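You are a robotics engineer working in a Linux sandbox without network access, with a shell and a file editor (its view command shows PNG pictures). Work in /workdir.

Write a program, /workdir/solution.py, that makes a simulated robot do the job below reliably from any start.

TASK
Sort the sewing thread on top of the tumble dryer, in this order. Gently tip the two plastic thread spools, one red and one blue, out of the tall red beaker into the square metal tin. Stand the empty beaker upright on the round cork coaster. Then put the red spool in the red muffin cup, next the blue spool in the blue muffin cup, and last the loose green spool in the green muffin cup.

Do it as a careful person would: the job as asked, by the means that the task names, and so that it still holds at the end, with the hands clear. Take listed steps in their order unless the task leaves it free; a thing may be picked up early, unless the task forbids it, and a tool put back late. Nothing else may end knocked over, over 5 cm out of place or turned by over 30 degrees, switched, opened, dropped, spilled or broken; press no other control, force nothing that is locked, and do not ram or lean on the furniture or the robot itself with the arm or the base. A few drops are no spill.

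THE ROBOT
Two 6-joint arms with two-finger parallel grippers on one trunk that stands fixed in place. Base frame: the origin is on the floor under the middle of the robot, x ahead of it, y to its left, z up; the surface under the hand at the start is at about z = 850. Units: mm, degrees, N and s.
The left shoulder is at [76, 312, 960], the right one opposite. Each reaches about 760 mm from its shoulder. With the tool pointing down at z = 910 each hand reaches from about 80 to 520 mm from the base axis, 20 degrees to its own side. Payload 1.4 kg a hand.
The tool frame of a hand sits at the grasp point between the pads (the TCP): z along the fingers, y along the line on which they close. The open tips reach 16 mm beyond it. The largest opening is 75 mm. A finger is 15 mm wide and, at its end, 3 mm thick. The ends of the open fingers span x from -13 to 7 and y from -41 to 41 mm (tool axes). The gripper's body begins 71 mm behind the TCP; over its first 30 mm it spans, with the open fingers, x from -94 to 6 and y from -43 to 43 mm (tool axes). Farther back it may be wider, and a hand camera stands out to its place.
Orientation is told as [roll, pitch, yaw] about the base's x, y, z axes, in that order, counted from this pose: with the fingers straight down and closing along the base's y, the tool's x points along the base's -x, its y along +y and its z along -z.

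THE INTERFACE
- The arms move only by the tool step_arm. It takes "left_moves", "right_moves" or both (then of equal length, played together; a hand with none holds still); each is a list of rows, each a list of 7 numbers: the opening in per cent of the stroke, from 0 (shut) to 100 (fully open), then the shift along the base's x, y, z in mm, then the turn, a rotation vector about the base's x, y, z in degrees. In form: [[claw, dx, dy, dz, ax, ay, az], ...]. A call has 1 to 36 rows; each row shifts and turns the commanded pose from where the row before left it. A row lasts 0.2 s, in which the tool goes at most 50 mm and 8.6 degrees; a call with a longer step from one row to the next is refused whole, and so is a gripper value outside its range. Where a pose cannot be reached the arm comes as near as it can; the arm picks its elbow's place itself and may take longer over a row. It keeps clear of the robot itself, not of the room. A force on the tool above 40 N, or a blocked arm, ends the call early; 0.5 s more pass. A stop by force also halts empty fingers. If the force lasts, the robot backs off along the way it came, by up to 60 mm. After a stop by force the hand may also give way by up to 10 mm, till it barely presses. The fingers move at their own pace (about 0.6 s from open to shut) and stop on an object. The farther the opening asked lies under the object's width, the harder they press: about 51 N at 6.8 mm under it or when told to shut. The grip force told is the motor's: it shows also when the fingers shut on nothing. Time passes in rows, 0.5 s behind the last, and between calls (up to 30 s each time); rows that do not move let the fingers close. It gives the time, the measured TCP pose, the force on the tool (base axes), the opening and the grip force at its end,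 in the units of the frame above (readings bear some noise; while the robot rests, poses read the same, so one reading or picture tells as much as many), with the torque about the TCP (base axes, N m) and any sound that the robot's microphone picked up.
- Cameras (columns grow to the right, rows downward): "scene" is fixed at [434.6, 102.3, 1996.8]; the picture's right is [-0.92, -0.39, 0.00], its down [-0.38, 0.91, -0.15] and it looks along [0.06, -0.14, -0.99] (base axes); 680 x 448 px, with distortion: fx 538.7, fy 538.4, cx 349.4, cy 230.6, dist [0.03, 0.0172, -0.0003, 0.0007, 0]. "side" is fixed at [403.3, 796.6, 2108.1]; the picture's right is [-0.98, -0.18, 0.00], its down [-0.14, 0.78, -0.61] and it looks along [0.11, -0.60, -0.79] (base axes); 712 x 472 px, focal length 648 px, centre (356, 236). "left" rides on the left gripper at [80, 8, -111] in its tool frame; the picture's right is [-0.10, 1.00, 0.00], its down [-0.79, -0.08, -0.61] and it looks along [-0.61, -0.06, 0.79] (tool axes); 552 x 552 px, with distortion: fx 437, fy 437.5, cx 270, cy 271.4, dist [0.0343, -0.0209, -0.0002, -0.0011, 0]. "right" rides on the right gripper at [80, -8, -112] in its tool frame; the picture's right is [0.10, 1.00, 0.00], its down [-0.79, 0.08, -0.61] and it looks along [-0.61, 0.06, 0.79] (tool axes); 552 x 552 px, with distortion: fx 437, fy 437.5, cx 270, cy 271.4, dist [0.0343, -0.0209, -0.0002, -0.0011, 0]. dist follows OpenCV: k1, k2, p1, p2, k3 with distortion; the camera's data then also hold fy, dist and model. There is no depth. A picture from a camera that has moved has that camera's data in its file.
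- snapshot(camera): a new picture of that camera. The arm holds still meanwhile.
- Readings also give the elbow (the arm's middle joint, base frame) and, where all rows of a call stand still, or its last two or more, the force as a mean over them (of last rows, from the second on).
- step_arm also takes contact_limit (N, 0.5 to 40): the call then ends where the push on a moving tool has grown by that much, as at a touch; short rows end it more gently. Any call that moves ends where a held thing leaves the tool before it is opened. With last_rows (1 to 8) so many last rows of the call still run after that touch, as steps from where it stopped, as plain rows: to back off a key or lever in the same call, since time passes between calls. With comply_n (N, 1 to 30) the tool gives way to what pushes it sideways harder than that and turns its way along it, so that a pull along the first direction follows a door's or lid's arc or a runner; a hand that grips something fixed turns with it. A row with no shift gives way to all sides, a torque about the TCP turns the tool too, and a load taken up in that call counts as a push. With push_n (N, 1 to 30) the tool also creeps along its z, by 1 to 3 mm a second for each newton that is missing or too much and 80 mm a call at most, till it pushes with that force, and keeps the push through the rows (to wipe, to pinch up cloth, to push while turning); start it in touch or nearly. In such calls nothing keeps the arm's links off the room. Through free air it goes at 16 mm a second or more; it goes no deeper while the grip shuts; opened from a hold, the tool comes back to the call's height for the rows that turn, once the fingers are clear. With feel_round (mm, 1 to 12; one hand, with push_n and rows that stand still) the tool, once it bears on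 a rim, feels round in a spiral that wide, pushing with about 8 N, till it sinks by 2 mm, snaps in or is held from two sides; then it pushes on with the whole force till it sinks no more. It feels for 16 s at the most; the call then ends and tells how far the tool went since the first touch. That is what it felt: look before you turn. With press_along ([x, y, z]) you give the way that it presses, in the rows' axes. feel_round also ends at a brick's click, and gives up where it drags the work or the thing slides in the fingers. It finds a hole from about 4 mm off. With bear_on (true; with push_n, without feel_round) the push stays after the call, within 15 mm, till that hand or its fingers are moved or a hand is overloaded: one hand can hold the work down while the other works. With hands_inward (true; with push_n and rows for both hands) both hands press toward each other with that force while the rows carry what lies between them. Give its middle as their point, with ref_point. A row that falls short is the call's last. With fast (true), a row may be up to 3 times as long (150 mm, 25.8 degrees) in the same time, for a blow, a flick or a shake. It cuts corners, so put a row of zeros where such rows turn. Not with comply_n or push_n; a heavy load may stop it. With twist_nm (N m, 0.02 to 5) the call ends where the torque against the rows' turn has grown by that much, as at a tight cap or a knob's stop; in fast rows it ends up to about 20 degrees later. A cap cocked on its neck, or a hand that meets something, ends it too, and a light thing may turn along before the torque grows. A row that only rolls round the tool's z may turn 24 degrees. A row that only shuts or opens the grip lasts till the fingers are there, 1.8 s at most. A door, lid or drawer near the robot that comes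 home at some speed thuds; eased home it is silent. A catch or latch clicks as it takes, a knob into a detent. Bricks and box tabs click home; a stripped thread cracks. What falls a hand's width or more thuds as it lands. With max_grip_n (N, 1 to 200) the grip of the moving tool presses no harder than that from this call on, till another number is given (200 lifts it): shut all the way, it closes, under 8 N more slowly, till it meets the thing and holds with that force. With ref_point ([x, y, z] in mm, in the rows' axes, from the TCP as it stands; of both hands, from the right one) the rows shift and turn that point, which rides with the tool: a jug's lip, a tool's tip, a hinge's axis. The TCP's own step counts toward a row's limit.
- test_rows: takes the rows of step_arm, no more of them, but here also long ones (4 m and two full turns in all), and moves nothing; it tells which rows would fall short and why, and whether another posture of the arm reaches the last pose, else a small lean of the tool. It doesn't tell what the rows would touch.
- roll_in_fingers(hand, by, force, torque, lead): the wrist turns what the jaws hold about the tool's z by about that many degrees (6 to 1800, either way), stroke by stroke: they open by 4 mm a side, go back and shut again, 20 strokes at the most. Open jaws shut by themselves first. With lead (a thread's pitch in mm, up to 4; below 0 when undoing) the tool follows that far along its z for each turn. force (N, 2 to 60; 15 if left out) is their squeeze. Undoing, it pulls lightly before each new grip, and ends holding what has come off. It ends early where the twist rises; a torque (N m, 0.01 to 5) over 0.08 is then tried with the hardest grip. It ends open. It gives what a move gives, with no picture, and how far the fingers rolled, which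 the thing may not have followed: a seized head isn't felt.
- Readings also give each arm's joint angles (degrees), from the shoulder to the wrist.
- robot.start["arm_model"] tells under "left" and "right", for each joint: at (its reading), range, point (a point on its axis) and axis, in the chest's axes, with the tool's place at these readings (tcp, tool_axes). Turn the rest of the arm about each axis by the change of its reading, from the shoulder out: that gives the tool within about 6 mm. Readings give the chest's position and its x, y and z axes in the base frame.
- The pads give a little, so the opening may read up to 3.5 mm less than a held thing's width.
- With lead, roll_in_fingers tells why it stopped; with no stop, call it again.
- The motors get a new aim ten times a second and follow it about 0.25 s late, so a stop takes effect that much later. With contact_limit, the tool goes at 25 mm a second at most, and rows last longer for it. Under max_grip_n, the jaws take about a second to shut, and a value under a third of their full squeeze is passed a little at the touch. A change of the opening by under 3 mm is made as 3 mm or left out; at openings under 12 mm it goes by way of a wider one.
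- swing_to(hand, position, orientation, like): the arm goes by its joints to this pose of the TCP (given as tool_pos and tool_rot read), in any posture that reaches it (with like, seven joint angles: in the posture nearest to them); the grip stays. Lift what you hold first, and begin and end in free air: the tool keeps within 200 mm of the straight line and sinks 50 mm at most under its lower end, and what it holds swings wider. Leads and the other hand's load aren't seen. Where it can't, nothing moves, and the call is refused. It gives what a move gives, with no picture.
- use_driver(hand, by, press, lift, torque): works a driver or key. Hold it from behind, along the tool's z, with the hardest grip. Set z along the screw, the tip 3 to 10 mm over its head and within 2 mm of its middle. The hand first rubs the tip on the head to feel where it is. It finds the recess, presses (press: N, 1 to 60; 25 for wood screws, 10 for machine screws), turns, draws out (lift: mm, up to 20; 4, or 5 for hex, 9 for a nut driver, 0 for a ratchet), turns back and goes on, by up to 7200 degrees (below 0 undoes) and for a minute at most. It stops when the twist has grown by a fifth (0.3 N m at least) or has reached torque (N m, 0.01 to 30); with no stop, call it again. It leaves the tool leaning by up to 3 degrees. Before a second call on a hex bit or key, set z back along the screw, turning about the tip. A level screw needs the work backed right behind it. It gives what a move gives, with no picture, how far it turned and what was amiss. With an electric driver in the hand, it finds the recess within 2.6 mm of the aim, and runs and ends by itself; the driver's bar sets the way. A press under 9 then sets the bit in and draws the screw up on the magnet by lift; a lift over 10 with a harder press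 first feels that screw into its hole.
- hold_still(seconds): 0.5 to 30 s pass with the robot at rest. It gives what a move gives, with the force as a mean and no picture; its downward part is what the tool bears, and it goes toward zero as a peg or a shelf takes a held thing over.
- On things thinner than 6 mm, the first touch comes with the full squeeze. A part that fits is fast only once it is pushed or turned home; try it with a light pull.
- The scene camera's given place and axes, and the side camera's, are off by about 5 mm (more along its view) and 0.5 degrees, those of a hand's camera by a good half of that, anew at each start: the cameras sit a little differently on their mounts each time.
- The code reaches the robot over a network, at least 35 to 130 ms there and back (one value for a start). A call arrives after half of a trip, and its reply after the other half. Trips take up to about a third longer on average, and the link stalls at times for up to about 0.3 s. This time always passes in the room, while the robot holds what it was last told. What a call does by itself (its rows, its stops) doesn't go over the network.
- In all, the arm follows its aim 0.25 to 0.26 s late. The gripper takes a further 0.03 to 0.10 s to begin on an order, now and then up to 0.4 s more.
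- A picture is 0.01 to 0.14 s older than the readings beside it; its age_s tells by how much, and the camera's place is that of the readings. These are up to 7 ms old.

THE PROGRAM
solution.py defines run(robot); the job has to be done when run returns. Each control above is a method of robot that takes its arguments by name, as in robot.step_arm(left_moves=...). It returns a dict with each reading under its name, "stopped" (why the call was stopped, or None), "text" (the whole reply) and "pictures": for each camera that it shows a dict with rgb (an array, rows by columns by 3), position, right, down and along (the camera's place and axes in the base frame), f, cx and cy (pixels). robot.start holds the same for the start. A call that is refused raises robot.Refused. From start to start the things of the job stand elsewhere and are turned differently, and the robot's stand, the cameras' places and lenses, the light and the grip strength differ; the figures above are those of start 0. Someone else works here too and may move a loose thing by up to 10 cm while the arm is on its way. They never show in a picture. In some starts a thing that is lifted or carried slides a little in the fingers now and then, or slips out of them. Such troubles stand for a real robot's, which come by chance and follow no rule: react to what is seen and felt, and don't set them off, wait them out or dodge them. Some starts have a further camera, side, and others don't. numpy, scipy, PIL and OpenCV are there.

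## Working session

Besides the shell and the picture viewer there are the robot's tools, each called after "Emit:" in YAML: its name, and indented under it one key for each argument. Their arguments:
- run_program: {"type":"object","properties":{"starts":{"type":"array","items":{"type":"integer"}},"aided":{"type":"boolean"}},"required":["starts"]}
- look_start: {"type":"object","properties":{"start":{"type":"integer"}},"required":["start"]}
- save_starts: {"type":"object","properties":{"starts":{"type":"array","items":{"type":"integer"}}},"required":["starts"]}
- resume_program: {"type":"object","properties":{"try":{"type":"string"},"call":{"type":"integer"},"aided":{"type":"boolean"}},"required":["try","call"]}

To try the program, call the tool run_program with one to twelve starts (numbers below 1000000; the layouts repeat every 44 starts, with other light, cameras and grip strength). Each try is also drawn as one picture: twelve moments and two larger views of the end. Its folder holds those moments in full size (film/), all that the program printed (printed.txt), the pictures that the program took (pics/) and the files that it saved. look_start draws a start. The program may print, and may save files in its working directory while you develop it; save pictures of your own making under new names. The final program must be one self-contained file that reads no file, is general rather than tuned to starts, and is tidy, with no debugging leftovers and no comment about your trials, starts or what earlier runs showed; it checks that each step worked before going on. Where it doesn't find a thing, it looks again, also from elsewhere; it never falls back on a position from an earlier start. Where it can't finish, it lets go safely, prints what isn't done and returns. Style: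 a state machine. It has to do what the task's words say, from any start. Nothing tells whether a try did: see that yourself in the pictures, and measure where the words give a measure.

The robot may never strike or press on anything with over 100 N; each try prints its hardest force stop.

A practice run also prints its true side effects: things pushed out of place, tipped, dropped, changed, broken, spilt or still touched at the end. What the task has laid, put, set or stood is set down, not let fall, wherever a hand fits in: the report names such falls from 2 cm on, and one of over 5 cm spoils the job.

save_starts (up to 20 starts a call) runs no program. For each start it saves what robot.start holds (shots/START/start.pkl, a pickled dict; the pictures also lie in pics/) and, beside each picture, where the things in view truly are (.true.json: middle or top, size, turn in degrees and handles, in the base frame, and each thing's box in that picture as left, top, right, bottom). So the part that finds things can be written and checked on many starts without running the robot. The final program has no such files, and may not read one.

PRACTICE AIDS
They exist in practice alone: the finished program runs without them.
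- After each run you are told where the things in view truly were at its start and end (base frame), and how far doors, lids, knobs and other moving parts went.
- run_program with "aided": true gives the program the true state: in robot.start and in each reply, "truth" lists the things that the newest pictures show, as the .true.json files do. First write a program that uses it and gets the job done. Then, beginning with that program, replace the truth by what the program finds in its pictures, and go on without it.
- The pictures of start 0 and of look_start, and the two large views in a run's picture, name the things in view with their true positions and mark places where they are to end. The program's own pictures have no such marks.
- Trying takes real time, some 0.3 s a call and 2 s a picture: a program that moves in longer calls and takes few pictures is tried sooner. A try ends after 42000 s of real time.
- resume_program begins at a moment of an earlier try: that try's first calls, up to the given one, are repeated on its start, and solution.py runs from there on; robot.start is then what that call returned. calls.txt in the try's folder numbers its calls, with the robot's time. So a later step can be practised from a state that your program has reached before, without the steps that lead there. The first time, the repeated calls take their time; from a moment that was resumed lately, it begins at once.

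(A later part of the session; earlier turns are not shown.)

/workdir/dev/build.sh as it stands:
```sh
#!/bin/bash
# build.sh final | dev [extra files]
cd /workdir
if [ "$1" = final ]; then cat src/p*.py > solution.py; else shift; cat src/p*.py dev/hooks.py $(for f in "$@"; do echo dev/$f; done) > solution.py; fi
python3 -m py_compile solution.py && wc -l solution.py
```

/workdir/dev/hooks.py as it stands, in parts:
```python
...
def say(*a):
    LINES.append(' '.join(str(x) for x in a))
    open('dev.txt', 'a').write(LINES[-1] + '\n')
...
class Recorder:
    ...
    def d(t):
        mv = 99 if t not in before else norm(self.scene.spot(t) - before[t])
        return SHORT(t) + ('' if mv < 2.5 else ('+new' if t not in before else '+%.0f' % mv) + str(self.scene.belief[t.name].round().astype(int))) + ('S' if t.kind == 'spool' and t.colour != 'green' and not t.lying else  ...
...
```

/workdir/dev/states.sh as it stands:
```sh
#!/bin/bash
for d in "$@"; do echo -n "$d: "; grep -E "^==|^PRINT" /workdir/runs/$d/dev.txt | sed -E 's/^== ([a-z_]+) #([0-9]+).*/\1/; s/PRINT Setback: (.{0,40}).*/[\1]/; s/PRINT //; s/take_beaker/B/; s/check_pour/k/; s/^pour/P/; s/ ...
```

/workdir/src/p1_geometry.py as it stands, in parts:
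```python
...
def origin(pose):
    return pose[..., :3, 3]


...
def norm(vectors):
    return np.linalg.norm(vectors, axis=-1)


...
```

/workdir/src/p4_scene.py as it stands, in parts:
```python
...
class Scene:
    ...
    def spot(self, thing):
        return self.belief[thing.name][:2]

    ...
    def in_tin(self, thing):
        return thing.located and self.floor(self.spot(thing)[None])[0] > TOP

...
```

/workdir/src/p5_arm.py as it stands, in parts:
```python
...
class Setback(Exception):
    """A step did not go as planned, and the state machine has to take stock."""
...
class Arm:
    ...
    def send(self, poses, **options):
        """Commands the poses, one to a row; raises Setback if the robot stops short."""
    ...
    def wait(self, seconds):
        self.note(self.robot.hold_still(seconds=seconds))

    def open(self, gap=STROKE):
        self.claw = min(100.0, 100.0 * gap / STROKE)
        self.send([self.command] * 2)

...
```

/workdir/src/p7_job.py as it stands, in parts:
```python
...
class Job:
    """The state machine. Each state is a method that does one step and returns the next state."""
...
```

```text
truly, at the start (base frame, mm): plastic beaker middle [669.0, 188.0, 915.0], turned -66.0 degrees; square cake tin middle [535.0, 0.0, 875.0], turned -92.0 degrees; coaster middle [543.0, 180.0, 852.0], turned 170.0 degrees; thread spool middle [664.0, 200.0, 875.0], turned -58.0 degrees; silicone muffin cup middle [499.0, -166.0, 866.0], turned 110.0 degrees; thread spool middle [675.0, 175.0, 877.0], turned -59.0 degrees; silicone muffin cup middle [618.0, -162.0, 866.0], turned -17.0 degrees; thread spool middle [502.0, -274.0, 870.0], turned -9.0 degrees; silicone muffin cup middle [671.0, -325.0, 866.0], turned 140.0 degrees; tumble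 dryer start button middle [444.0, -325.0, 760.0], slid to -0.0 (shut 0.0, open 2.0); tumble dryer power button middle [444.0, -220.0, 760.0], slid to -0.0 (shut 0.0, open 2.0); washing machine soap drawer middle [547.0, -504.0, 770.0], slid to 0.0 (shut 0.0, open 200.0); tumble dryer water tank middle [518.0, 118.0, 768.0], slid to 0.0 (shut 0.0, open 200.0); linen napkin middle [621.0, 471.0, 914.0], its own corners [[463.0, 294.0, 916.0], [786.0, 315.0, 915.0], [772.0, 637.0, 917.0], [449.0, 617.0, 915.0]], 100% lying open; laundry cabinet right drawer middle [604.0, 497.0, 778.0], slid to 0.0 (shut 0.0, open 370.0); gym towel middle [690.0, -560.0, 856.0], its own corners [[902.0, -637.0, 853.0], [902.0, -630.0, 859.0], [481.0, -630.0, 859.0], [481.0, -634.0, 853.0]], 52% lying open
truly, at the end (base frame, mm): plastic beaker middle [541.0, 177.0, 920.0], turned -69.0 degrees; square cake tin middle [535.0, 0.0, 875.0], turned -92.0 degrees; coaster middle [543.0, 180.0, 852.0], turned 170.0 degrees; thread spool middle [499.0, -166.0, 873.0], turned -38.0 degrees; silicone muffin cup middle [499.0, -166.0, 866.0], turned 110.0 degrees; thread spool middle [618.0, -161.0, 872.0], turned -101.0 degrees; silicone muffin cup middle [618.0, -162.0, 866.0], turned -17.0 degrees; thread spool middle [671.0, -326.0, 875.0], turned 45.0 degrees; silicone muffin cup middle [671.0, -325.0, 866.0], turned 140.0 degrees; tumble dryer start button middle [444.0, -325.0, 760.0], slid to -0.0 (shut 0.0, open 2.0); tumble dryer power button middle [444.0, -220.0, 760.0], slid to -0.0 (shut 0.0, open 2.0); tumble dryer program dial middle [436.0, -65.0, 776.0], turned to -0.0 degrees (shut 0.0, open 315.0); linen napkin middle [621.0, 471.0, 914.0], its own corners [[463.0, 294.0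, 916.0], [786.0, 315.0, 915.0], [772.0, 637.0, 917.0], [449.0, 617.0, 915.0]], 100% lying open; tumble dryer water tank middle [518.0, 118.0, 768.0], slid to 0.0 (shut 0.0, open 200.0); washing machine soap drawer middle [547.0, -504.0, 770.0], slid to 0.0 (shut 0.0, open 200.0)
truly, parts that move: tumble dryer start button slides from 0 (shut) to 2 (open) mm: -0 at the start, -0 to -0 on the way, -0 at the end; tumble dryer power button slides from 0 (shut) to 2 (open) mm: -0 at the start, -0 to -0 on the way, -0 at the end; washing machine soap drawer slides from 0 (shut) to 200 (open) mm: 0 at the start, 0 to 0 on the way, 0 at the end; tumble dryer water tank slides from 0 (shut) to 200 (open) mm: 0 at the start, 0 to 0 on the way, 0 at the end; laundry cabinet right drawer slides from 0 (shut) to 370 (open) mm: 0 at the start, 0 to 0 on the way, 0 at the end; washing machine program dial turns from 0 (shut) to 315 (open) degrees: -0 at the start, -0 to -0 on the way, -0 at the end; tumble dryer program dial turns from 0 (shut) to 315 (open) degrees: -0 at the start, -0 to -0 on the way, -0 at the end; tumble dryer door turns from 0 (shut) to 130 (open) degrees: 0 at the start, 0 to 0 on the way, 0 at the end
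Done.
calls 131 robot time 228.8 real 875 cpu 14

start 111: the program ran to its end; ended at 302 s after 181 calls; force stops 0; side effects: none; picture: runs/017_start111/film.png
truly, at the start (base frame, mm): plastic beaker middle [704.0, 296.0, 915.0], turned 97.0 degrees; square cake tin middle [691.0, 88.0, 875.0], turned 176.0 degrees; coaster middle [481.0, 211.0, 852.0], turned 132.0 degrees; thread spool middle [706.0, 283.0, 875.0], turned 105.0 degrees; silicone muffin cup middle [504.0, -140.0, 866.0], turned 0.0 degrees; thread spool middle [702.0, 310.0, 877.0], turned 104.0 degrees; silicone muffin cup middle [594.0, -140.0, 866.0], turned 0.0 degrees; thread spool middle [553.0, -214.0, 870.0], turned -122.0 degrees; silicone muffin cup middle [798.0, -214.0, 866.0], turned 79.0 degrees; tumble dryer start button middle [344.0, -225.0, 760.0], slid to -0.0 (shut 0.0, open 2.0); washing machine soap drawer middle [447.0, -404.0, 770.0], slid to 0.0 (shut 0.0, open 200.0); gym towel middle [590.0, -460.0, 856.0], its own corners [[802.0, -537.0, 853.0], [802.0, -530.0, 859.0], [381.0, -530.0, 859.0], [381.0, -534.0, 853.0]], 52% lying open; linen napkin middle [521.0, 571.0, 914.0], its own corners [[363.0, 394.0, 916.0], [686.0, 415.0, 915.0], [672.0, 737.0, 917.0], [349.0, 717.0, 915.0]], 100% lying open; laundry cabinet right drawer middle [504.0, 597.0, 778.0], slid to 0.0 (shut 0.0, open 370.0); washing machine program dial middle [356.0, -585.0, 776.0], turned to -0.0 degrees (shut 0.0, open 315.0); tumble dryer water tank middle [418.0, 218.0, 768.0], slid to 0.0 (shut 0.0, open 200.0)
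truly, at the end (base frame, mm): plastic beaker middle [478.0, 209.0, 920.0], turned 32.0 degrees; square cake tin middle [681.0, 94.0, 875.0], turned 178.0 degrees; coaster middle [481.0, 211.0, 852.0], turned 132.0 degrees; thread spool middle [503.0, -140.0, 872.0], turned -45.0 degrees; silicone muffin cup middle [503.0, -140.0, 866.0], turned -1.0 degrees; thread spool middle [594.0, -140.0, 873.0], turned -35.0 degrees; silicone muffin cup middle [594.0, -140.0, 866.0], turned 0.0 degrees; thread spool middle [796.0, -219.0, 875.0], turned 167.0 degrees; silicone muffin cup middle [798.0, -214.0, 866.0], turned 79.0 degrees; tumble dryer water tank middle [418.0, 218.0, 768.0], slid to 0.0 (shut 0.0, open 200.0); washing machine soap drawer middle [447.0, -404.0, 770.0], slid to 0.0 (shut 0.0, open 200.0); tumble dryer power button middle [344.0, -120.0, 760.0], slid to -0.0 (shut 0.0, open 2.0); tumble dryer program dial middle [336.0, 35.0, 776.0], turned to -0.0 degrees (shut 0.0, open 315.0); linen napkin middle [521.0, 571.0, 914.0], its own corners [[363.0, 394.0, 916.0], [686.0, 415.0, 915.0], [672.0, 737.0, 917.0], [349.0, 717.0, 915.0]], 100% lying open; gym towel middle [590.0, -460.0, 856.0], its own corners [[802.0, -537.0, 853.0], [802.0, -530.0, 859.0], [381.0, -530.0, 859.0], [381.0, -534.0, 853.0]], 52% lying open; washing machine program dial middle [356.0, -585.0, 776.0], turned to -0.0 degrees (shut 0.0, open 315.0)
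truly, parts that move: tumble dryer start button slides from 0 (shut) to 2 (open) mm: -0 at the start, -0 to -0 on the way, -0 at the end; washing machine soap drawer slides from 0 (shut) to 200 (open) mm: 0 at the start, 0 to 0 on the way, 0 at the end; laundry cabinet right drawer slides from 0 (shut) to 370 (open) mm: 0 at the start, 0 to 0 on the way, 0 at the end; washing machine program dial turns from 0 (shut) to 315 (open) degrees: -0 at the start, -0 to -0 on the way, -0 at the end; tumble dryer water tank slides from 0 (shut) to 200 (open) mm: 0 at the start, 0 to 0 on the way, 0 at the end; tumble dryer program dial turns from 0 (shut) to 315 (open) degrees: -0 at the start, -0 to -0 on the way, -0 at the end; tumble dryer power button slides from 0 (shut) to 2 (open) mm: -0 at the start, -0 to -0 on the way, -0 at the end; iron heat dial turns from 0 (shut) to 270 (open) degrees: 0 at the start, 0 to 0 on the way, 0 at the end
Done.
calls 181 robot time 301.4 real 1099 cpu 27

start 112: the program ran to its end; ended at 342 s after 183 calls; force stops 0; side effects: none; picture: runs/017_start112/film.png
truly, at the start (base frame, mm): plastic beaker middle [753.0, 168.0, 915.0], turned -61.0 degrees; square cake tin middle [552.0, 11.0, 875.0], turned -107.0 degrees; coaster middle [603.0, 224.0, 852.0], turned -166.0 degrees; thread spool middle [747.0, 179.0, 875.0], turned -67.0 degrees; silicone muffin cup middle [607.0, -190.0, 866.0], turned 0.0 degrees; thread spool middle [760.0, 156.0, 878.0], turned -66.0 degrees; silicone muffin cup middle [697.0, -190.0, 866.0], turned 0.0 degrees; thread spool middle [544.0, -300.0, 870.0], turned 158.0 degrees; silicone muffin cup middle [820.0, -266.0, 866.0], turned -121.0 degrees; tumble dryer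 start button middle [444.0, -275.0, 760.0], slid to -0.0 (shut 0.0, open 2.0); tumble dryer power button middle [444.0, -170.0, 760.0], slid to -0.0 (shut 0.0, open 2.0); washing machine soap drawer middle [547.0, -454.0, 770.0], slid to 0.0 (shut 0.0, open 200.0); tumble dryer water tank middle [518.0, 168.0, 768.0], slid to 0.0 (shut 0.0, open 200.0); tumble dryer program dial middle [436.0, -15.0, 776.0], turned to -0.0 degrees (shut 0.0, open 315.0); gym towel middle [690.0, -510.0, 856.0], its own corners [[902.0, -587.0, 853.0], [902.0, -580.0, 859.0], [481.0, -580.0, 859.0], [481.0, -584.0, 853.0]], 52% lying open; linen napkin middle [621.0, 521.0, 914.0], its own corners [[463.0, 344.0, 916.0], [786.0, 365.0, 915.0], [772.0, 687.0, 917.0], [449.0, 667.0, 915.0]], 100% lying open
truly, at the end (base frame, mm): plastic beaker middle [595.0, 221.0, 920.0], turned -71.0 degrees; square cake tin middle [545.0, 18.0, 875.0], turned -107.0 degrees; coaster middle [603.0, 224.0, 852.0], turned -166.0 degrees; thread spool middle [607.0, -190.0, 872.0], turned -64.0 degrees; silicone muffin cup middle [607.0, -190.0, 866.0], turned -1.0 degrees; thread spool middle [700.0, -190.0, 875.0], turned -139.0 degrees; silicone muffin cup middle [697.0, -190.0, 866.0], turned 0.0 degrees; thread spool middle [826.0, -264.0, 875.0], turned 157.0 degrees; silicone muffin cup middle [820.0, -266.0, 866.0], turned -121.0 degrees; tumble dryer start button middle [444.0, -275.0, 760.0], slid to -0.0 (shut 0.0, open 2.0); tumble dryer power button middle [444.0, -170.0, 760.0], slid to -0.0 (shut 0.0, open 2.0); tumble dryer water tank middle [518.0, 168.0, 768.0], slid to 0.0 (shut 0.0, open 200.0); washing machine soap drawer middle [547.0, -454.0, 770.0], slid to 0.0 (shut 0.0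, open 200.0); tumble dryer program dial middle [436.0, -15.0, 776.0], turned to -0.0 degrees (shut 0.0, open 315.0); linen napkin middle [621.0, 521.0, 914.0], its own corners [[463.0, 344.0, 916.0], [786.0, 365.0, 915.0], [772.0, 687.0, 917.0], [449.0, 667.0, 915.0]], 100% lying open
truly, parts that move: tumble dryer start button slides from 0 (shut) to 2 (open) mm: -0 at the start, -0 to -0 on the way, -0 at the end; tumble dryer power button slides from 0 (shut) to 2 (open) mm: -0 at the start, -0 to -0 on the way, -0 at the end; washing machine soap drawer slides from 0 (shut) to 200 (open) mm: 0 at the start, 0 to 0 on the way, 0 at the end; tumble dryer water tank slides from 0 (shut) to 200 (open) mm: 0 at the start, 0 to 0 on the way, 0 at the end; tumble dryer program dial turns from 0 (shut) to 315 (open) degrees: -0 at the start, -0 to -0 on the way, -0 at the end; laundry cabinet right drawer slides from 0 (shut) to 370 (open) mm: 0 at the start, 0 to 0 on the way, 0 at the end; tumble dryer door turns from 0 (shut) to 130 (open) degrees: 0 at the start, 0 to 0 on the way, 0 at the end
Done.
calls 183 robot time 341.8 real 1414 cpu 23
```

```bash
cd /workdir && dev/states.sh $(cd runs; ls -d 017_*); for d in runs/017_*; do echo "$d: $(grep -cE 'thud|sound' $d/dev.txt) $(grep -E 'sound|heard|STOP' $d/dev.txt | cut -c1-100 | tr '\n' ';')"; done; grep -hE "\+[2-9][0-9]\[|MISSING" runs/017_*/dev.txt | cut -c1-150 | head -30
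```

```text
017_start100: BPkStFtFtpctpctpc.Done.
017_start101: DBPkStFtFtFtpctpctpcR.Done.
017_start102: BPkStpctpctpc.Done.
017_start103: BPkStFtpctpctpc.Done.
017_start104: BPkStFtpctFtpctpc.Done.
017_start106: BPkStpctFtpctpc.Done.
017_start107: BPkStFtpctFt[the fingers missed the blue spool]!tpctpc.Done.
017_start108: BPkStFtFtFt[the fingers missed the red spool]!tpctFtpctpc.Done.
017_start109: BPkStFtpctFtpctpc.Done.
017_start110: BPkStpctpctpc.Done.
017_start111: DBPkStFtpctFtpctpcR.Done.
017_start112: BPkPkPkStFtpctpctpc.Done.
runs/017_start100: 0 
runs/017_start101: 0 
runs/017_start102: 0 
runs/017_start103: 0 
runs/017_start104: 0 
runs/017_start106: 0 
runs/017_start107: 0 
runs/017_start108: 0 
runs/017_start109: 0 
runs/017_start110: 0 
runs/017_start111: 0 
runs/017_start112: 0 
  #46 right: tin rs bs+25[431 -35 160] jump [ 1.7 -2.1 -1.8] 
  #54 right: bc tin bs+21[444 -52  81] jump [-1.3  1.8  0.4] 
```

View /workdir/runs/017_start112/film.png

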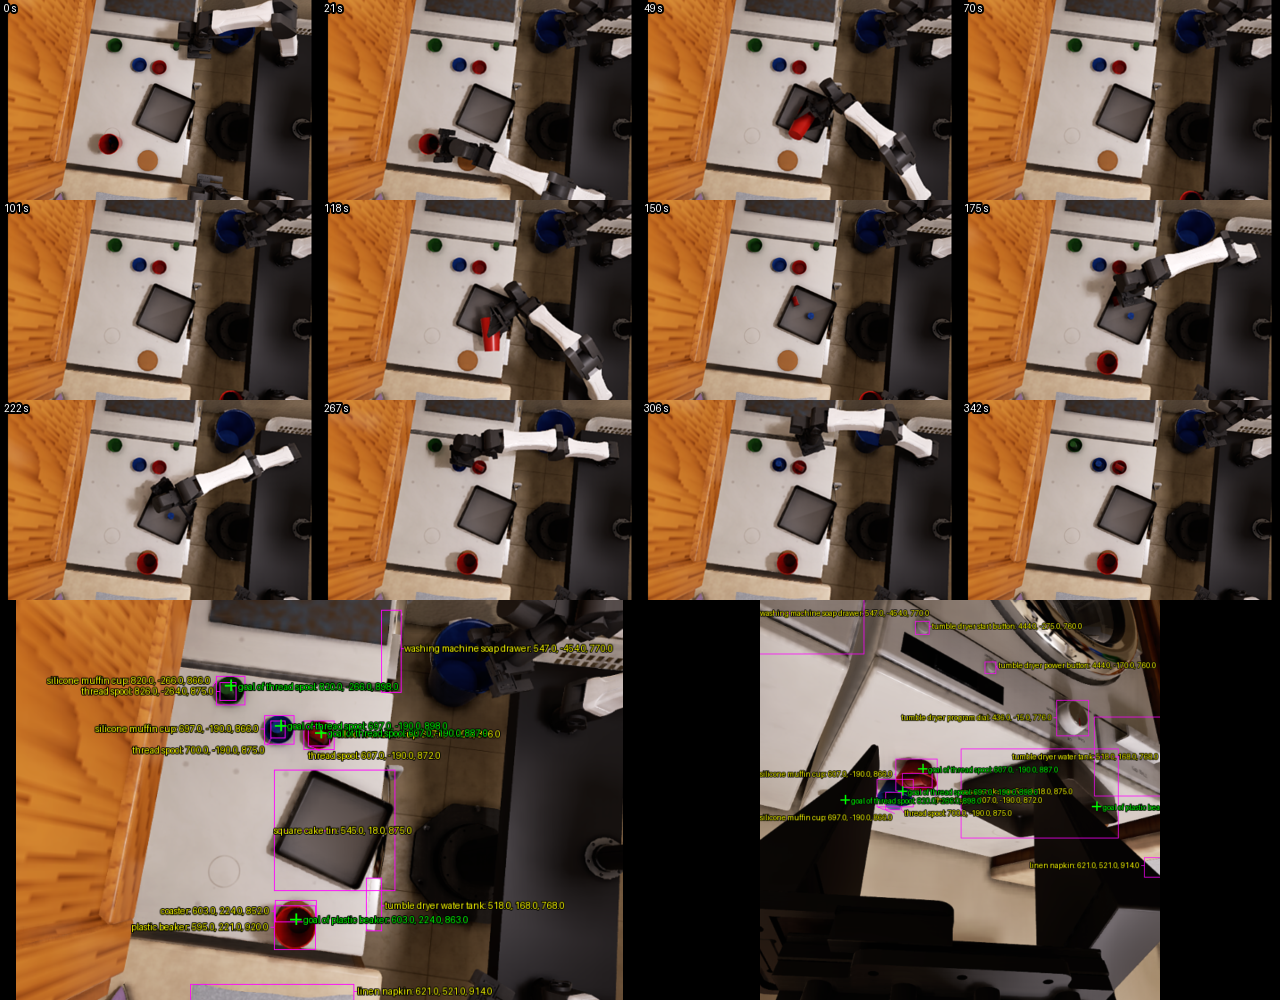

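```bash
cd /workdir && grep -H "hold \[" runs/01[67]_*/dev.txt | sed -E 's/runs\///; s/\/dev.txt//; s/: +#([0-9]+) (left|right):.*hold/ #\1 \2/' | cut -c1-100; cat src/p4_scene.py
```

```text
016_start2002 #21 left [-0.4 -0.6  5.1 -0.  -0.8  0.2]
016_start2002 #59 right [ 2.   0.  -4.8 -0.1 -0.5  0. ]
016_start3003 #35 left [-2.3 -0.3  6.7  0.1 -0.9 -0.2]
016_start44 #38 left [-2.  -2.2  3.8  0.5  0.4 -1. ]
016_start44 #40 left [ 2.5 -0.5 -1.2  0.2  3.  -0.6]
016_start44 #58 left [-1.2  0.3 -0.4 -0.1 -2.   0.3]
016_start46 #37 left [-2.  -1.   5.3  0.2 -0.7 -0.5]
016_start67 #41 left [-4.1 -0.5  9.7 -0.1 -0.1  0.2]
016_start67 #53 left [-3.9 -0.3 -0.4  0.2  1.1 -0.6]
016_start82 #20 left [-3.3 -0.2  5.7 -0.1 -0.2  0.2]
016_start82 #33 left [-0.2 -1.6 13.4  0.6 -3.7 -1.1]
016_start82 #163 right [ 8.1  1.5 -6.2  0.3  3.4  1.2]
016_start83 #20 left [-2.5 -0.7  7.9 -0.  -0.1  0.1]
017_start101 #36 left [-5.7  0.2  8.4 -0.2 -0.7  0.3]
017_start101 #49 left [ 3.4 -0.1  5.7  0.1 -2.5 -0. ]
017_start102 #20 left [-4.  -0.3  6.5  0.  -0.1 -0.1]
017_start104 #20 left [ 4.8 -0.2 -6.1 -0.1  4.3  0.2]
017_start106 #20 left [-1.9 -0.7  5.4  0.1  0.2 -0.2]
017_start107 #20 left [-0.2 -0.1  4.9 -0.2  0.3  0.2]
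017_start107 #131 right [-3.7  0.2  2.3 -0.   3.7  0.1]
017_start108 #20 left [-2.7 -0.7  7.1  0.  -0.2  0.1]
017_start109 #20 left [-1.2  0.1  5.6 -0.2  1.   0.4]
017_start110 #20 left [-1.  -0.7  5.8  0.  -0.1 -0.1]
017_start110 #34 left [-6.8 -1.1  8.4  0.3 -3.5 -0.5]
017_start111 #40 left [-3.  -1.2  7.2  0.  -0.6  0. ]
017_start112 #20 left [-3.2 -1.4  6.5  0.4 -0.6 -0.7]
017_start112 #46 left [-3.6  0.3  5.  -0.1 -2.9  0.1]
017_start112 #65 left [ 3.6  0.3  4.5 -0.1 -0.4  0.2]


# ----------------------------------------------------------------------------------------------
# The scene: one estimate of the things' places, the cameras' errors and the arms' errors
# ----------------------------------------------------------------------------------------------

COLOURS = ("red", "blue", "green")
WORK_MIDDLE, WORK_RADIUS = np.array([600.0, 0.0]), 440.0
SEARCH_STEP = {"beaker": 6.0, "cup": 4.0, "coaster": 5.0, "tin": 10.0, "spool": 3.0}
GOOD_MATCH = {"beaker": 0.5, "cup": 0.55, "coaster": 0.5, "tin": 0.35, "spool": 0.4}
JOINT_PLAY = np.array([1.2, 1.2, 1.2, 0.4, 0.4, 0.3])
REST_POSTURE = np.array([0.0, 27.0, 93.0, 60.0, 90.0, 0.0])
CUBE = np.array(grid([-1, 1], [-1, 1], [-1, 1]), float).T
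Sighting = namedtuple("Sighting", "trace place rest")


class Belief:
    """A Gaussian estimate made of named blocks of numbers."""

    def __init__(self):
        self.mean, self.covariance, self.blocks = np.zeros(0), np.zeros((0, 0)), {}

    def __getitem__(self, name):
        return self.mean[self.blocks[name]]

    def sigma(self, name):
        return np.sqrt(np.diag(self.covariance))[self.blocks[name]]

    def reset(self, name, sigma, value=0.0):
        if name not in self.blocks:
            self.blocks[name] = len(self.mean) + np.arange(len(sigma))
            self.mean = np.pad(self.mean, (0, len(sigma)))
            self.covariance = np.pad(self.covariance, (0, len(sigma)))
        self.loosen(name, sigma, keep=0.0)
        self.mean[self.blocks[name]] = value

    def loosen(self, name, sigma, keep=1.0):
        """Scales a block by keep and adds doubt to it."""
        block = self.blocks[name]
        self.mean[block] *= keep
        self.covariance[block] *= keep
        self.covariance[:, block] *= keep
        self.covariance[block, block] += np.square(sigma)

    def given(self, name, values):
        """The likeliest values of all blocks for each of some values of one."""
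        block = self.blocks[name]
        states = self.mean + (values - self[name]) @ np.linalg.solve(self.covariance[np.ix_(block, block)], self.covariance[block])
        return {other: states[:, block] for other, block in self.blocks.items()}

    def weigh(self, names, residuals, adopt):
        """Misfit of a measurement that depends on the named blocks; adopts it if asked to."""
        used = np.concatenate([self.blocks[name] for name in names])
        splits = np.cumsum([len(self.blocks[name]) for name in names])[:-1]
        prior = self.covariance[np.ix_(used, used)]
        information = np.linalg.inv(prior)
        state, posterior, misfit = robust_fit(
            lambda states: residuals(dict(zip(names, np.split(states, splits, -1)))), self.mean[used], information)
        if adopt:
            gain = self.covariance[:, used] @ information
            self.mean += gain @ (state - self.mean[used])
            self.covariance += gain @ (posterior - prior) @ gain.T
        return misfit


class Scene:
    """What is known of the things and of where the hands and cameras truly are."""

    def __init__(self, start):
        self.belief = Belief()
        self.tin = Thing("tin", "tin", "dark")
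        self.beaker = Thing("beaker", "beaker", "red")
        self.coaster = Thing("coaster", "coaster", "cork")
        self.cups = {colour: Thing(colour + " cup", "cup", colour) for colour in COLOURS}
        self.spools = {colour: Thing(colour + " spool", "spool", colour) for colour in COLOURS}
        self.things = [self.beaker, *self.cups.values(), self.coaster, self.tin, *self.spools.values()]
        self.spools["red"].sought = self.spools["blue"].sought = False
        self.mounts, self.last_joints, self.mount_known = {}, {}, set()
        self.counter_edge = -np.inf
        for name, shot in start["pictures"].items():
            if name in SIDE:
                self.mounts[name] = inverse(read_pose(start, name)) @ Picture(shot).told_pose
                self.last_joints[name] = read_joints(start, name)
                self.belief.reset((name, "mount"), [1.8, 1.8, 3.0, 0.25, 0.25, 0.25])
                self.doubt_arm(name)
            else:
                self.belief.reset((name, "mount"), [4.0, 4.0, 8.0, 0.4, 0.4, 0.4])

    def doubt_arm(self, hand):
        """Sets up an arm's errors: degrees in the joints, yet few mm at the TCP in the rest posture."""
        self.belief.reset((hand, "joints"), [0.7, 0.7, 0.7, 3.0, 3.0, 3.0])
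        self.belief.reset((hand, "foot"), [30.0, 30.0, 30.0])
        self.belief.reset((hand, "play"), JOINT_PLAY)
        self.belief.weigh([(hand, "joints"), (hand, "foot"), (hand, "play")], lambda state: origin(
            self.tool(hand, REST_POSTURE, state) - tool_pose(hand, REST_POSTURE)) / 3.0, adopt=True)

    def pose(self, thing):
        return thing.pose_at(self.belief[thing.name])

    def spot(self, thing):
        return self.belief[thing.name][:2]

    def put(self, thing, place, rest=None, doubt=40.0):
        """Starts a thing's estimate anew at a place (x, y, yaw)."""
        thing.rest = thing.rest if rest is None else rest
        thing.located, thing.missing, thing.seen_near = True, False, False
        turned = thing is self.tin or thing.kind == "spool" and thing.lying
        self.belief.reset(thing.name, [doubt, doubt, 20.0 if turned else 0.01], place)

    def lose(self, thing, hint):
        """Forgets a thing's place; it will be sought round the hint first."""
        thing.located, thing.sought, thing.hint = False, True, np.array(hint[:2])

    def slide(self, thing, offset, doubt):
        self.put(thing, self.belief[thing.name] + np.r_[offset[:2], 0.0], doubt=doubt)

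    def tool(self, hand, joints, state=None):
        """True pose of the tool at the given joint readings."""
        state = state or self.belief
        return shift(state[hand, "foot"]) @ tool_pose(hand, joints + state[hand, "joints"]) @ nudge(state[hand, "play"])

    def joints(self, hand, pose):
        """Joint readings at which the tool is truly at the poses, and whether they can be had."""
        state = self.belief
        joints, spare = solve_joints(hand, shift(-state[hand, "foot"]) @ pose @ inverse(nudge(state[hand, "play"])))
        joints = joints - state[hand, "joints"]
        return joints, (spare > 0) & (joints > JOINT_LOW).all(-1) & (joints < JOINT_HIGH).all(-1)

    def camera(self, name, picture, state=None):
        state = state or self.belief
        pose = picture.told_pose
        if name in SIDE:
            pose = self.tool(name, self.last_joints[name], state) @ self.mounts[name]
        return pose @ nudge(state[name, "mount"])

    def eye(self, hand):
        """Pose of a hand's camera in its tool frame."""
        return self.mounts[hand] @ nudge(self.belief[hand, "mount"])

    def floor(self, spots):
        """Height of what a spool would lie on at some spots."""
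        if not self.tin.located:
            return np.full(len(spots), TOP)
        local = moved(inverse(self.pose(self.tin)), np.c_[spots, np.zeros(len(spots))])
        return TOP + TIN_WALL * (beyond_tin_wall(local) < 0)

    def in_tin(self, thing):
        return thing.located and self.floor(self.spot(thing)[None])[0] > TOP

    def update(self, name, picture, arms):
        """Takes in a picture; returns the things that it shows."""
        if name in SIDE:
            self.follow_hand(name, picture, arms[name])
        hidden = self.robot_mask(name, picture, inverse(self.camera(name, picture)), arms)
        unsure = name in SIDE and self.belief.sigma((name, "joints"))[3] > 2.0
        if unsure:
            self.lock_on(name, picture, hidden)
        view = inverse(self.camera(name, picture))
        held = [arm.held for arm in arms.values()]
        sightings, unknown = {}, {thing for thing in self.things if not thing.located}
        for thing in self.things:
            if thing.sought and thing not in held:
                evidence = self.evidence_for(picture, view, thing) * ~hidden
                sighting = self.sight(name, picture, evidence, view, thing, unsure)
                if sighting:
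                    sightings[thing] = sighting
                elif thing.located and thing is not self.tin and not unsure:
                    thing.missing |= picture.lacks(evidence, thing.kind, view @ self.pose(thing))
        seen = self.absorb(name, picture, sightings)
        for thing in unknown.intersection(sightings).difference(seen):
            thing.located = False
        for thing in seen:
            thing.missing = False
            thing.seen_near |= name in SIDE and norm(origin(view @ self.pose(thing))) < 300
            if thing.kind == "spool" and self.in_tin(thing):
                self.keep_inside(thing)
        for thing in {self.beaker, self.coaster}.intersection(seen):
            self.counter_edge = max(self.counter_edge, self.spot(thing)[1] + COASTER_RADIUS + 5)
        return seen

    def lock_on(self, hand, picture, hidden):
        """Finds a wrist's errors roughly, as those at which the known things fit its picture best."""
        fine = np.arange(-10.0, 10.1, 1.0)
        errors = np.array(grid([0.0], [0.0], [0.0], fine, fine, fine[::2])).T
        views = inverse(self.camera(hand, picture, self.belief.given((hand, "joints"), errors)))
        fit = sum(picture.match(picture.evidence[thing.colour] * ~hidden, thing.kind, views @ self.pose(thing)).clip(0.3) - 0.3
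                  for thing in self.things if thing.located) - 0.002 * norm(errors) ** 2
        if fit.max() > 0.3:
            self.belief.weigh([(hand, "joints")], lambda state: 5 * (state[hand, "joints"] - errors[fit.argmax()])[:, 3:], adopt=True)
            self.belief.loosen((hand, "joints"), [0.0, 0.0, 0.0, 1.0, 1.0, 1.5])

    def keep_inside(self, spool):
        """Moves the tin's estimate where a spool would otherwise reach into its wall."""
        def overlap(state):
            pose = inverse(self.tin.pose_at(state["tin"])) @ spool.pose_at(state[spool.name])
            return (beyond_tin_wall(moved(pose, SKETCH["spool"])).max(-1, keepdims=True) + TIN_WALL).clip(0)

        if 0.5 < overlap(self.belief)[0] < 9.0:
            self.belief.loosen("tin", [2.0, 2.0, 0.3])
            self.belief.weigh(["tin", spool.name], lambda state: 4 * overlap(state), adopt=True)

    def follow_hand(self, hand, picture, arm):
        """Notes the arm's posture at a picture, and sets the camera's mount by the open fingers."""
        joints = solve_joints(hand, picture.told_pose @ inverse(self.mounts[hand]))[0]
        keep = 0.9 * np.exp(-norm(joints - self.last_joints[hand]) / 30.0)
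        self.belief.loosen((hand, "play"), JOINT_PLAY * np.sqrt(1 - keep**2), keep)
        self.last_joints[hand] = joints
        if hand in self.mount_known or arm.gap < STROKE - 1:
            return
        points, directions = finger_outline()

        def outline(pose):
            ahead = picture.pixels(moved(pose, points + 0.1 * directions)) - picture.pixels(moved(pose, points))
            return points, unit(ahead[:, ::-1] * [-1, 1])

        trace = picture.trace(picture.evidence["dark"], "fingers", outline, inverse(self.eye(hand)),
                              [6, 6, 6, 0.3, 0.3, 0.3], 24)
        if trace and trace.share > 0.7:
            self.belief.weigh([(hand, "mount")], lambda state: 2 * trace.weight * picture.misses(
                inverse(self.mounts[hand] @ nudge(state[hand, "mount"])), trace), adopt=True)
            self.mount_known.add(hand)

    def review_hold(self, hand, picture, arm):
        """Corrects a hold that has clearly slid or swung between the pads; False if nothing is there."""
        view, kind = inverse(self.eye(hand)), arm.held.kind
        free = ~picture.cover([moved(view, part) for part in hand_solids(arm.gap)], 4)
        evidence = picture.evidence[arm.held.colour] * free * (picture.evidence["dark"] < 1.0)

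        def outline(tool):
            points, normals = picture.silhouette(kind, tool @ arm.hold)
            return moved(arm.hold, points), normals

        for reach in (5.0, 12.0):
            trace = picture.trace(evidence, kind, outline, view, [reach, 0.7, reach, 0.7, 1.5 * reach, 0.7], 3.5 * reach)
            if trace and trace.support > 0.7 and len(trace.points) >= 15:
                hold = inverse(view) @ trace.pose @ arm.hold
                if norm(moved(hold, SKETCH[kind]) - moved(arm.hold, SKETCH[kind])).max() > 5.0:
                    arm.hold = hold
                return True
        return not picture.lacks(evidence, kind, view @ arm.hold)

    def robot_mask(self, name, picture, view, arms):
        """The part of a picture that the arms and what they hold cover."""
        solids = []
        for hand, arm in arms.items():
            tool = view @ self.tool(hand, self.last_joints[hand] if hand == name else arm.joints)
            solids += [moved(tool, part) for part in hand_solids(arm.gap)]
            if arm.held:
                solids.append(moved(tool @ arm.hold, 1.1 * np.vstack(PARTS[arm.held.kind])))
            if hand != name:
                knots = [origin(frame) for frame in arm_frames(hand, arm.joints)[:4]]
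                solids += [moved(view, np.vstack([a + 45 * CUBE, b + 45 * CUBE])) for a, b in zip(knots, knots[1:])]
                solids += [moved(tool, ball[:3] + ball[3] * CUBE) for ball in BODY_BALLS]
        return picture.cover(solids, 6 if name in SIDE else 4)

    def evidence_for(self, picture, view, thing):
        """A thing's evidence, but none for it on things of its colour and none against it where it may be hidden."""
        eye = origin(inverse(view))
        alike, screens = [], []
        for other in self.things:
            if other is thing or not other.located or other is self.coaster:
                continue
            pose = self.pose(other)
            solid = moved(view @ pose, np.vstack(PARTS[other.kind]))
            if other is self.tin:
                behind = origin(self.pose(thing) if thing.located else pose) if thing.located or thing.kind == "spool" else eye
                for wall in pose @ turn(2, [0, 90, 180, 270]):
                    if np.prod(moved(inverse(wall), np.array([eye, behind]))[:, 0] - TIN_HALF) < 0:
                        screens.append(moved(view @ wall, TIN_FACE))
            elif other.colour == thing.colour:
                alike += [solid] * (other.kind != "spool")
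                alike += [moved(view @ pose, CUP_CONTENTS)] * (other.kind == "cup" and thing.let_go)
            elif thing is self.coaster:
                alike.append(solid)
            elif not thing.located or norm(self.spot(other) - eye[:2]) < norm(self.spot(thing) - eye[:2]):
                screens.append(solid)
        evidence = picture.evidence[thing.colour]
        return evidence * ~(picture.cover(alike, 2) | picture.cover(screens, 2) & (evidence < 0.5))

    def search(self, picture, evidence, view, thing, centre, radius):
        """The best score of a thing's silhouette around a spot, with that place and rest."""
        step = min(SEARCH_STEP[thing.kind], radius / 3)
        offsets = np.arange(-radius, radius + 1, step)
        spots = np.array(grid(offsets, offsets)).T
        spots = centre + spots[norm(spots) <= radius + 1]
        if thing is not self.tin:
            middle = moved(view, np.c_[spots, np.full(len(spots), TOP + np.ptp(SKETCH[thing.kind][:, 2]) / 2.5)])
            spots = spots[in_front(middle) & (sample(evidence, picture.pixels(middle)[:, None])[:, 0] > 0.3)]
            spots = spots[::1 + len(spots) // 3000]
        attitudes, floors = [(thing.rest, np.arange(0.0, 90.0, 0.6 * step) if thing is self.tin else [0.0])], 0 * spots[:, 0]
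        if thing.kind == "spool":
            attitudes = [(spool_rest(False), [0.0]), (spool_rest(True), np.arange(0.0, 180.0, 15.0))]
            floors = self.floor(spots)
        results = []
        for rest, yaws in attitudes if len(spots) else []:
            scores = np.array([picture.match(evidence, thing.kind, view @ shift(*spots.T, floors) @ turn(2, yaw) @ rest)
                               for yaw in yaws])
            row, column = np.unravel_index(scores.argmax(), scores.shape)
            results.append((scores[row, column], np.r_[spots[column], yaws[row]], shift(floors[column] * UP) @ rest))
        return sorted(results, key=lambda result: -result[0])

    def sight(self, name, picture, evidence, view, thing, unsure):
        """A thing's outline in a picture, sought where it was and else all around."""
        options, glimpses = [], []

        def consider(place, rest, reach, as_before):
            pose = view @ shift(*place[:2], 0.0) @ turn(2, place[2]) @ rest
            size = picture.focal[0] / max(norm(origin(pose)), 120.0)
            sway = 8.0 if thing.kind == "spool" else 3.0 if unsure or not as_before else 1.0
            trace = picture.trace(evidence, thing.kind, lambda at: picture.silhouette(thing.kind, at), pose,
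                                  [1.5 * reach] * 3 + [sway] * 3, max(4.0, reach * size))
            if trace and trace.support > 0.55:
                trust = (1.0 if name in SIDE else 0.4) * (0.4 if thing is self.tin else 1.0)
                merit = trace.support + trace.share + as_before * (0.15 if size > 1.6 else 0.6)
                merit += 0.12 * (tilt(rest) > 45 and self.floor(place[None, :2])[0] > TOP)
                options.append((merit, Sighting(trace._replace(weight=trust * trace.weight), place, rest)))

        regions = [(WORK_MIDDLE, WORK_RADIUS)] if thing.missing or not thing.located else []
        if not thing.located and thing.hint is not None:
            regions.insert(0, (thing.hint, 130.0))
        if thing.located:
            regions[:0] = [(self.spot(thing), 60.0 if unsure else 24.0), (self.spot(thing), 130.0)]
            if not unsure and self.belief.sigma(thing.name)[:2].max() < 8:
                consider(self.belief[thing.name], thing.rest, 5.0, True)
        if not (options and options[0][1].trace.support > 0.75 and thing.kind != "spool"):
            for centre, radius in regions:
                for score, place, rest in self.search(picture, evidence, view, thing, centre, radius):
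                    if score > GOOD_MATCH[thing.kind]:
                        consider(place, rest, SEARCH_STEP[thing.kind], False)
                        glimpses.append((score, place, rest))
                if any(sighting.trace.support > 0.7 for _, sighting in options):
                    break
        if not options:
            if thing.kind == "spool" and glimpses and (thing.missing or not thing.located):
                score, place, rest = max(glimpses, key=lambda glimpse: glimpse[0])
                if score > 0.65 and self.floor(place[None, :2])[0] > TOP:
                    self.put(thing, place, rest, 10.0)
            return None
        sighting = max(options, key=lambda option: option[0])[1]
        if not thing.located:
            self.put(thing, sighting.place, sighting.rest)
        elif thing.kind == "spool" and name not in SIDE and thing.seen_near and norm(sighting.place[:2] - self.spot(thing)) < 20:
            return sighting._replace(trace=sighting.trace._replace(weight=0.0), place=self.belief[thing.name], rest=thing.rest)
        return sighting

    def absorb(self, name, picture, sightings):
        """Adopts the outlines of one picture; a clear one that contradicts the rest has been moved."""
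        parts = ("mount", "joints", "foot", "play") if name in SIDE else ("mount",)

        def weigh(things, adopt=False):
            def residuals(state):
                view = inverse(self.camera(name, picture, state))
                return np.hstack([sightings[thing].trace.weight * picture.misses(
                    view @ thing.pose_at(state[thing.name]), sightings[thing].trace) for thing in things])
            blocks = [(name, part) for part in parts] + [thing.name for thing in things]
            return self.belief.weigh(blocks, residuals, adopt) if things else 0.0

        for thing, (_, place, rest) in sightings.items():
            period = 90.0 if thing is self.tin else 180.0
            turned = (place[2] - self.belief[thing.name][2] + period / 2) % period - period / 2
            if np.abs(rest - thing.rest).max() > 0.5 or abs(turned) > 20:
                self.put(thing, place, rest)
            else:
                self.belief.mean[self.belief.blocks[thing.name][2]] = place[2] - turned
                self.belief.loosen(thing.name, [1.0, 1.0, 3.0] if thing.kind == "spool" else [0.3, 0.3, 0.1])
        steady, odd = list(sightings), []
        while weigh(steady) > 20 + 7 * len(steady):
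            odd.append(min(steady, key=lambda thing: weigh([other for other in steady if other is not thing])))
            steady.remove(odd[-1])
        for thing in odd:
            trace, place, rest = sightings[thing]
            far = norm(place[:2] - self.spot(thing)) > 20
            if trace.support > (0.65 if far else 0.8) and trace.share > (0.3 if far else 0.5):
                self.put(thing, place, rest)
                if weigh(steady + [thing]) < weigh(steady) + 30:
                    steady.append(thing)
        weigh(steady, adopt=True)
        return steady
```

```bash
cd /workdir && sed -n 1,146p src/p2_models.py | grep -nE "^[A-Z_, ]+ =|^def |^class " | cut -c1-170; grep -nE "    def |^[A-Z_, ]+ =|^def " src/p6_planner.py | cut -c1-170; sed -n '/def tin_shift/,/def tin_drags/p' src/p6_planner.py
```

```text
7:TOP = 850.0
8:BEAKER_HEIGHT, BEAKER_FOOT, BEAKER_MOUTH = 130.0, 30.0, 39.8
9:CUP_HEIGHT, CUP_FOOT, CUP_MOUTH, CUP_FLOOR = 30.5, 22.2, 33.0, 3.0
10:SPOOL_HALF, SPOOL_FLANGE, SPOOL_WAIST = 20.0, 13.9, 11.9
11:COASTER_HEIGHT, COASTER_RADIUS = 5.0, 44.7
12:TIN_HEIGHT, TIN_HALF, TIN_CORNER, TIN_WALL = 50.0, 100.0, 12.0, 4.0
13:STROKE = 75.0
16:def cone(low, high, low_radius, high_radius, rings=2, count=32):
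21:def tin_rim(height):
28:PARTS = {
38:SKETCH = {
45:SKIN = {
50:CUP_CONTENTS = cone(CUP_HEIGHT, 50.0, CUP_MOUTH, CUP_MOUTH + 2.0)
51:TIN_FACE = np.array(grid([TIN_HALF], np.linspace(-TIN_HALF, TIN_HALF, 21), [0.0, TIN_HEIGHT])).T
54:def outside(sideways, upwards):
60:def beyond_tin_wall(points):
66:def distance_to(kind, points):
84:FINGER_EDGES = [
88:FINGER = np.vstack([along(edge, 4.5) for edge in FINGER_EDGES])
89:PALM = np.array(grid(np.linspace(-94, 6, 9), np.linspace(-43, 43, 7), [-71.0])).T
91:BODY_BALLS = np.array([(-44, 0, -105, 31), (-44, 0, -140, 31), (-44, 0, -175, 42), (87, 0, -118, 18),
96:def fingers(gap):
100:def hand_solids(gap):
104:def hand_balls(gap):
109:def held_balls(kind, hold, radius=0.0):
115:def finger_outline():
128:class Thing:
145:def spool_rest(lying):
7:AMPLE, BATCH = 30.0, 400
8:COUNTER_HEIGHT = 66.0
10:FLOOR_EASE, SHOVE = 4.0, 6.0
11:GRIP_DEPTH, RELEASE, LEAVE, PRESS, RAKE_STROKE = 6.0, 6.0, 68.0, 2.5, 28.0
12:RUN_OUT, RUN_WORTH, SLIDING_TILT = 150.0, 0.25, 112.0
13:HOME = np.array([285.0, 300.0, TOP + 200.0])
14:RAISE = np.array([0.0, -1.0, 0.0, 1.0, 0.0, 0.0])
21:    def __init__(self, scene):
25:    def room_at(self, points, radii, skip=()):
47:    def room(self, arm, joints, balls, skip=()):
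57:    def ascent(self, arm, joints, balls):
71:    def route(self, arm, goal, gap=None):
83:    def way_out(self, arm, offsets, skip=()):
94:    def moves(self, arm, poses, merit, balls, need, entries=None, sequel=(), skip=(), enough=10.0, gap=None):
122:    def sight_room(self, cameras, target):
129:    def lookout(self, arm, move, thing):
141:    def viewpoints(self, arm, target, distance, avoid=()):
157:    def beaker_grips(self, arm):
167:    def beaker_stands(self, arm, foot):
177:    def relief(self, margin):
194:    def pours(self, arm, tilts, sides):
200:        def lowered(turned, lip, spot):
235:    def tin_shift(self, reach):
251:    def tin_drags(self, arm, offset):
264:    def spool_grips(self, arm, spool, cup):
272:        def tool(heading, pitch, slide, skew=0.0, lean=0.0, side=0.0):
276:        def grips(width, gap, headings, pitches, slides, skews=(0,), leans=(0,), sides=(0,)):
303:    def outlook(self, arm, cup, hold, width):
313:    def cup_drops(self, arm, cup, hold, width, rough=False):
333:    def freedom(self, spool):
341:    def rake_ways(self, wanted, spools):
343:        def worth():
359:    def rakes(self, arm, spool, way):
364:        def top(points):
372:        def entries(at, gap):
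376:        def strokes(gap, finger):
398:def steep_entries(pose, far, near):
403:def seated(hold):
    def tin_shift(self, reach):
        """The shift that brings the tin's middle nearest to a reach from the right arm, as far as there is room."""
        scene, foot = self.scene, arm_foot("right") * [1, 1, 0]
        pose = scene.pose(scene.tin)
        others = [thing for thing in scene.things if thing.located and not scene.in_tin(thing)]
        front = min([pose[0, 3] - 40, *(moved(scene.pose(thing), SKETCH[thing.kind])[:, 0].min() for thing in others)])
        shifts = ring(1.0, 0.0, 36)[:, None] * np.arange(0.0, 261.0, 10.0)[:, None]
        rim = (moved(pose, tin_rim(0.0)) + shifts[..., None, :])[..., :2]
        gaps = [norm(rim - scene.spot(thing)) - norm(moved(scene.pose(thing), SKETCH[thing.kind])[:, :2] - scene.spot(thing)).max()
                for thing in others]
        room = np.min([scene.counter_edge - rim[..., 1], *gaps], 0).min(-1)
        middles = origin(pose) * [1, 1, 0] + shifts
        free = np.cumprod((room >= np.minimum(room[:, :1] - 0.5, 14.0)) & (middles[..., 0] >= front + 40), 1)
        cost = np.maximum(norm(middles - foot) - reach, 0) + 0.3 * norm(shifts) + 0.5 * np.abs(shifts[..., 1]) + 1e3 * (1 - free)
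        return shifts.reshape(-1, 3)[cost.argmin()]

    def tin_drags(self, arm, offset):
```

```bash
cd /workdir && cat > dev/faults.py <<'EOF'


# ---- fault injection (development only) ----
FAULTS = dict(early=0.7, late=0.0, slip=0.0, slip_beaker=0.0)
RAD = {"beaker": 40, "cup": 34, "coaster": 45, "tin": 125, "spool": 22}
_init = Job.__init__
def init(self, robot):
    _init(self, robot); self.hit = set(); self.blind = False
    self.rng = np.random.default_rng(int(robot.start['pictures']['scene']['rgb'].astype(np.int64).sum()) % 100000 + SEED)
Job.__init__ = init
SEED = 0
def displace(self, thing, why):
    sc = self.scene
    if not thing.located or (thing.kind == 'spool' and thing.colour != 'green'): return False
    xs = [sc.spot(t) for t in sc.things if t.located]
    for _ in range(300):
        a = self.rng.uniform(0, 2 * np.pi); d = self.rng.uniform(40, 100) * np.array([np.cos(a), np.sin(a)]); p = sc.spot(thing) + d
        if p[0] < min(x[0] for x in xs) - 5 or p[0] > max(x[0] for x in xs) or p[1] + RAD[thing.kind] > sc.counter_edge: continue
        if all(norm(p - sc.spot(t)) > RAD[t.kind] + RAD[thing.kind] + 12 for t in sc.things if t is not thing and t.located and not sc.in_tin(t)):
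            for t in sc.things:
                if t is thing or (thing is sc.tin and sc.in_tin(t)): sc.belief.mean[sc.belief.blocks[t.name][:2]] += d
            say('FAULT', why, thing.name, d.round()); return True
    return False
_line = Job.line_up
def line_up(self, arm, thing, plan):
    if thing not in self.hit and thing is not self.scene.tin:
        self.hit.add(thing); u = self.rng.random()
        if u < FAULTS['early']: displace(self, thing, 'early')
        elif u < FAULTS['early'] + FAULTS['late']:
            _line(self, arm, thing, plan)
            self.blind = displace(self, thing, 'late')
    try: move = _line(self, arm, thing, plan)
    finally: self.blind = False
    if arm.held and (arm.held, 's') not in self.hit and arm.held.kind == 'spool':
        self.hit.add((arm.held, 's'))
        if self.rng.random() < FAULTS['slip'] / 2: slip(self, arm)
    return move
Job.line_up = line_up
_confirm = Job.confirm
Job.confirm = lambda self, arm, thing: None if self.blind else _confirm(self, arm, thing)
_pour = Job.pour
def pour(self):
    if self.scene.tin not in self.hit:
        self.hit.add(self.scene.tin)
        if self.rng.random() < FAULTS['early'] and not self.count['draws']: displace(self, self.scene.tin, 'early')
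    return _pour(self)
Job.pour = pour
def slip(self, arm):
    say('FAULT slip', arm.held.name, origin(arm.pose))
    arm.open(min(arm.gap + 14, 75)); arm.wait(0.6); arm.claw = 0.0; arm.send([arm.command] * 5)
    raise Setback('the held thing left the tool')
_take = Job.take
def take(self, arm, thing, move):
    _take(self, arm, thing, move)
    if (thing, 't') not in self.hit:
        self.hit.add((thing, 't'))
        if self.rng.random() < (FAULTS['slip_beaker'] if thing.kind == 'beaker' else FAULTS['slip'] / 2): slip(self, arm)
Job.take = take
EOF
sed -i 's/grep -E "^==|^PRINT"/grep -E "^==|^PRINT|^FAULT"/; s/s\/PRINT \/\/;/s\/PRINT \/\/; s\/^FAULT (.*)\/{\\1}\/;/' dev/states.sh; cat dev/states.sh | tail -1 | cut -c1-260; dev/build.sh dev faults.py
```

```text
for d in "$@"; do echo -n "$d: "; grep -E "^==|^PRINT|^FAULT" /workdir/runs/$d/dev.txt | sed -E 's/^== ([a-z_]+) #([0-9]+).*/\1/; s/PRINT Setback: (.{0,40}).*/[\1]/; s/PRINT //; s/^FAULT (.*)/{\1}/; s/take_beaker/B/; s/check_pour/k/; s/^pour/P/; s/stand_beaker
2068 solution.py
```

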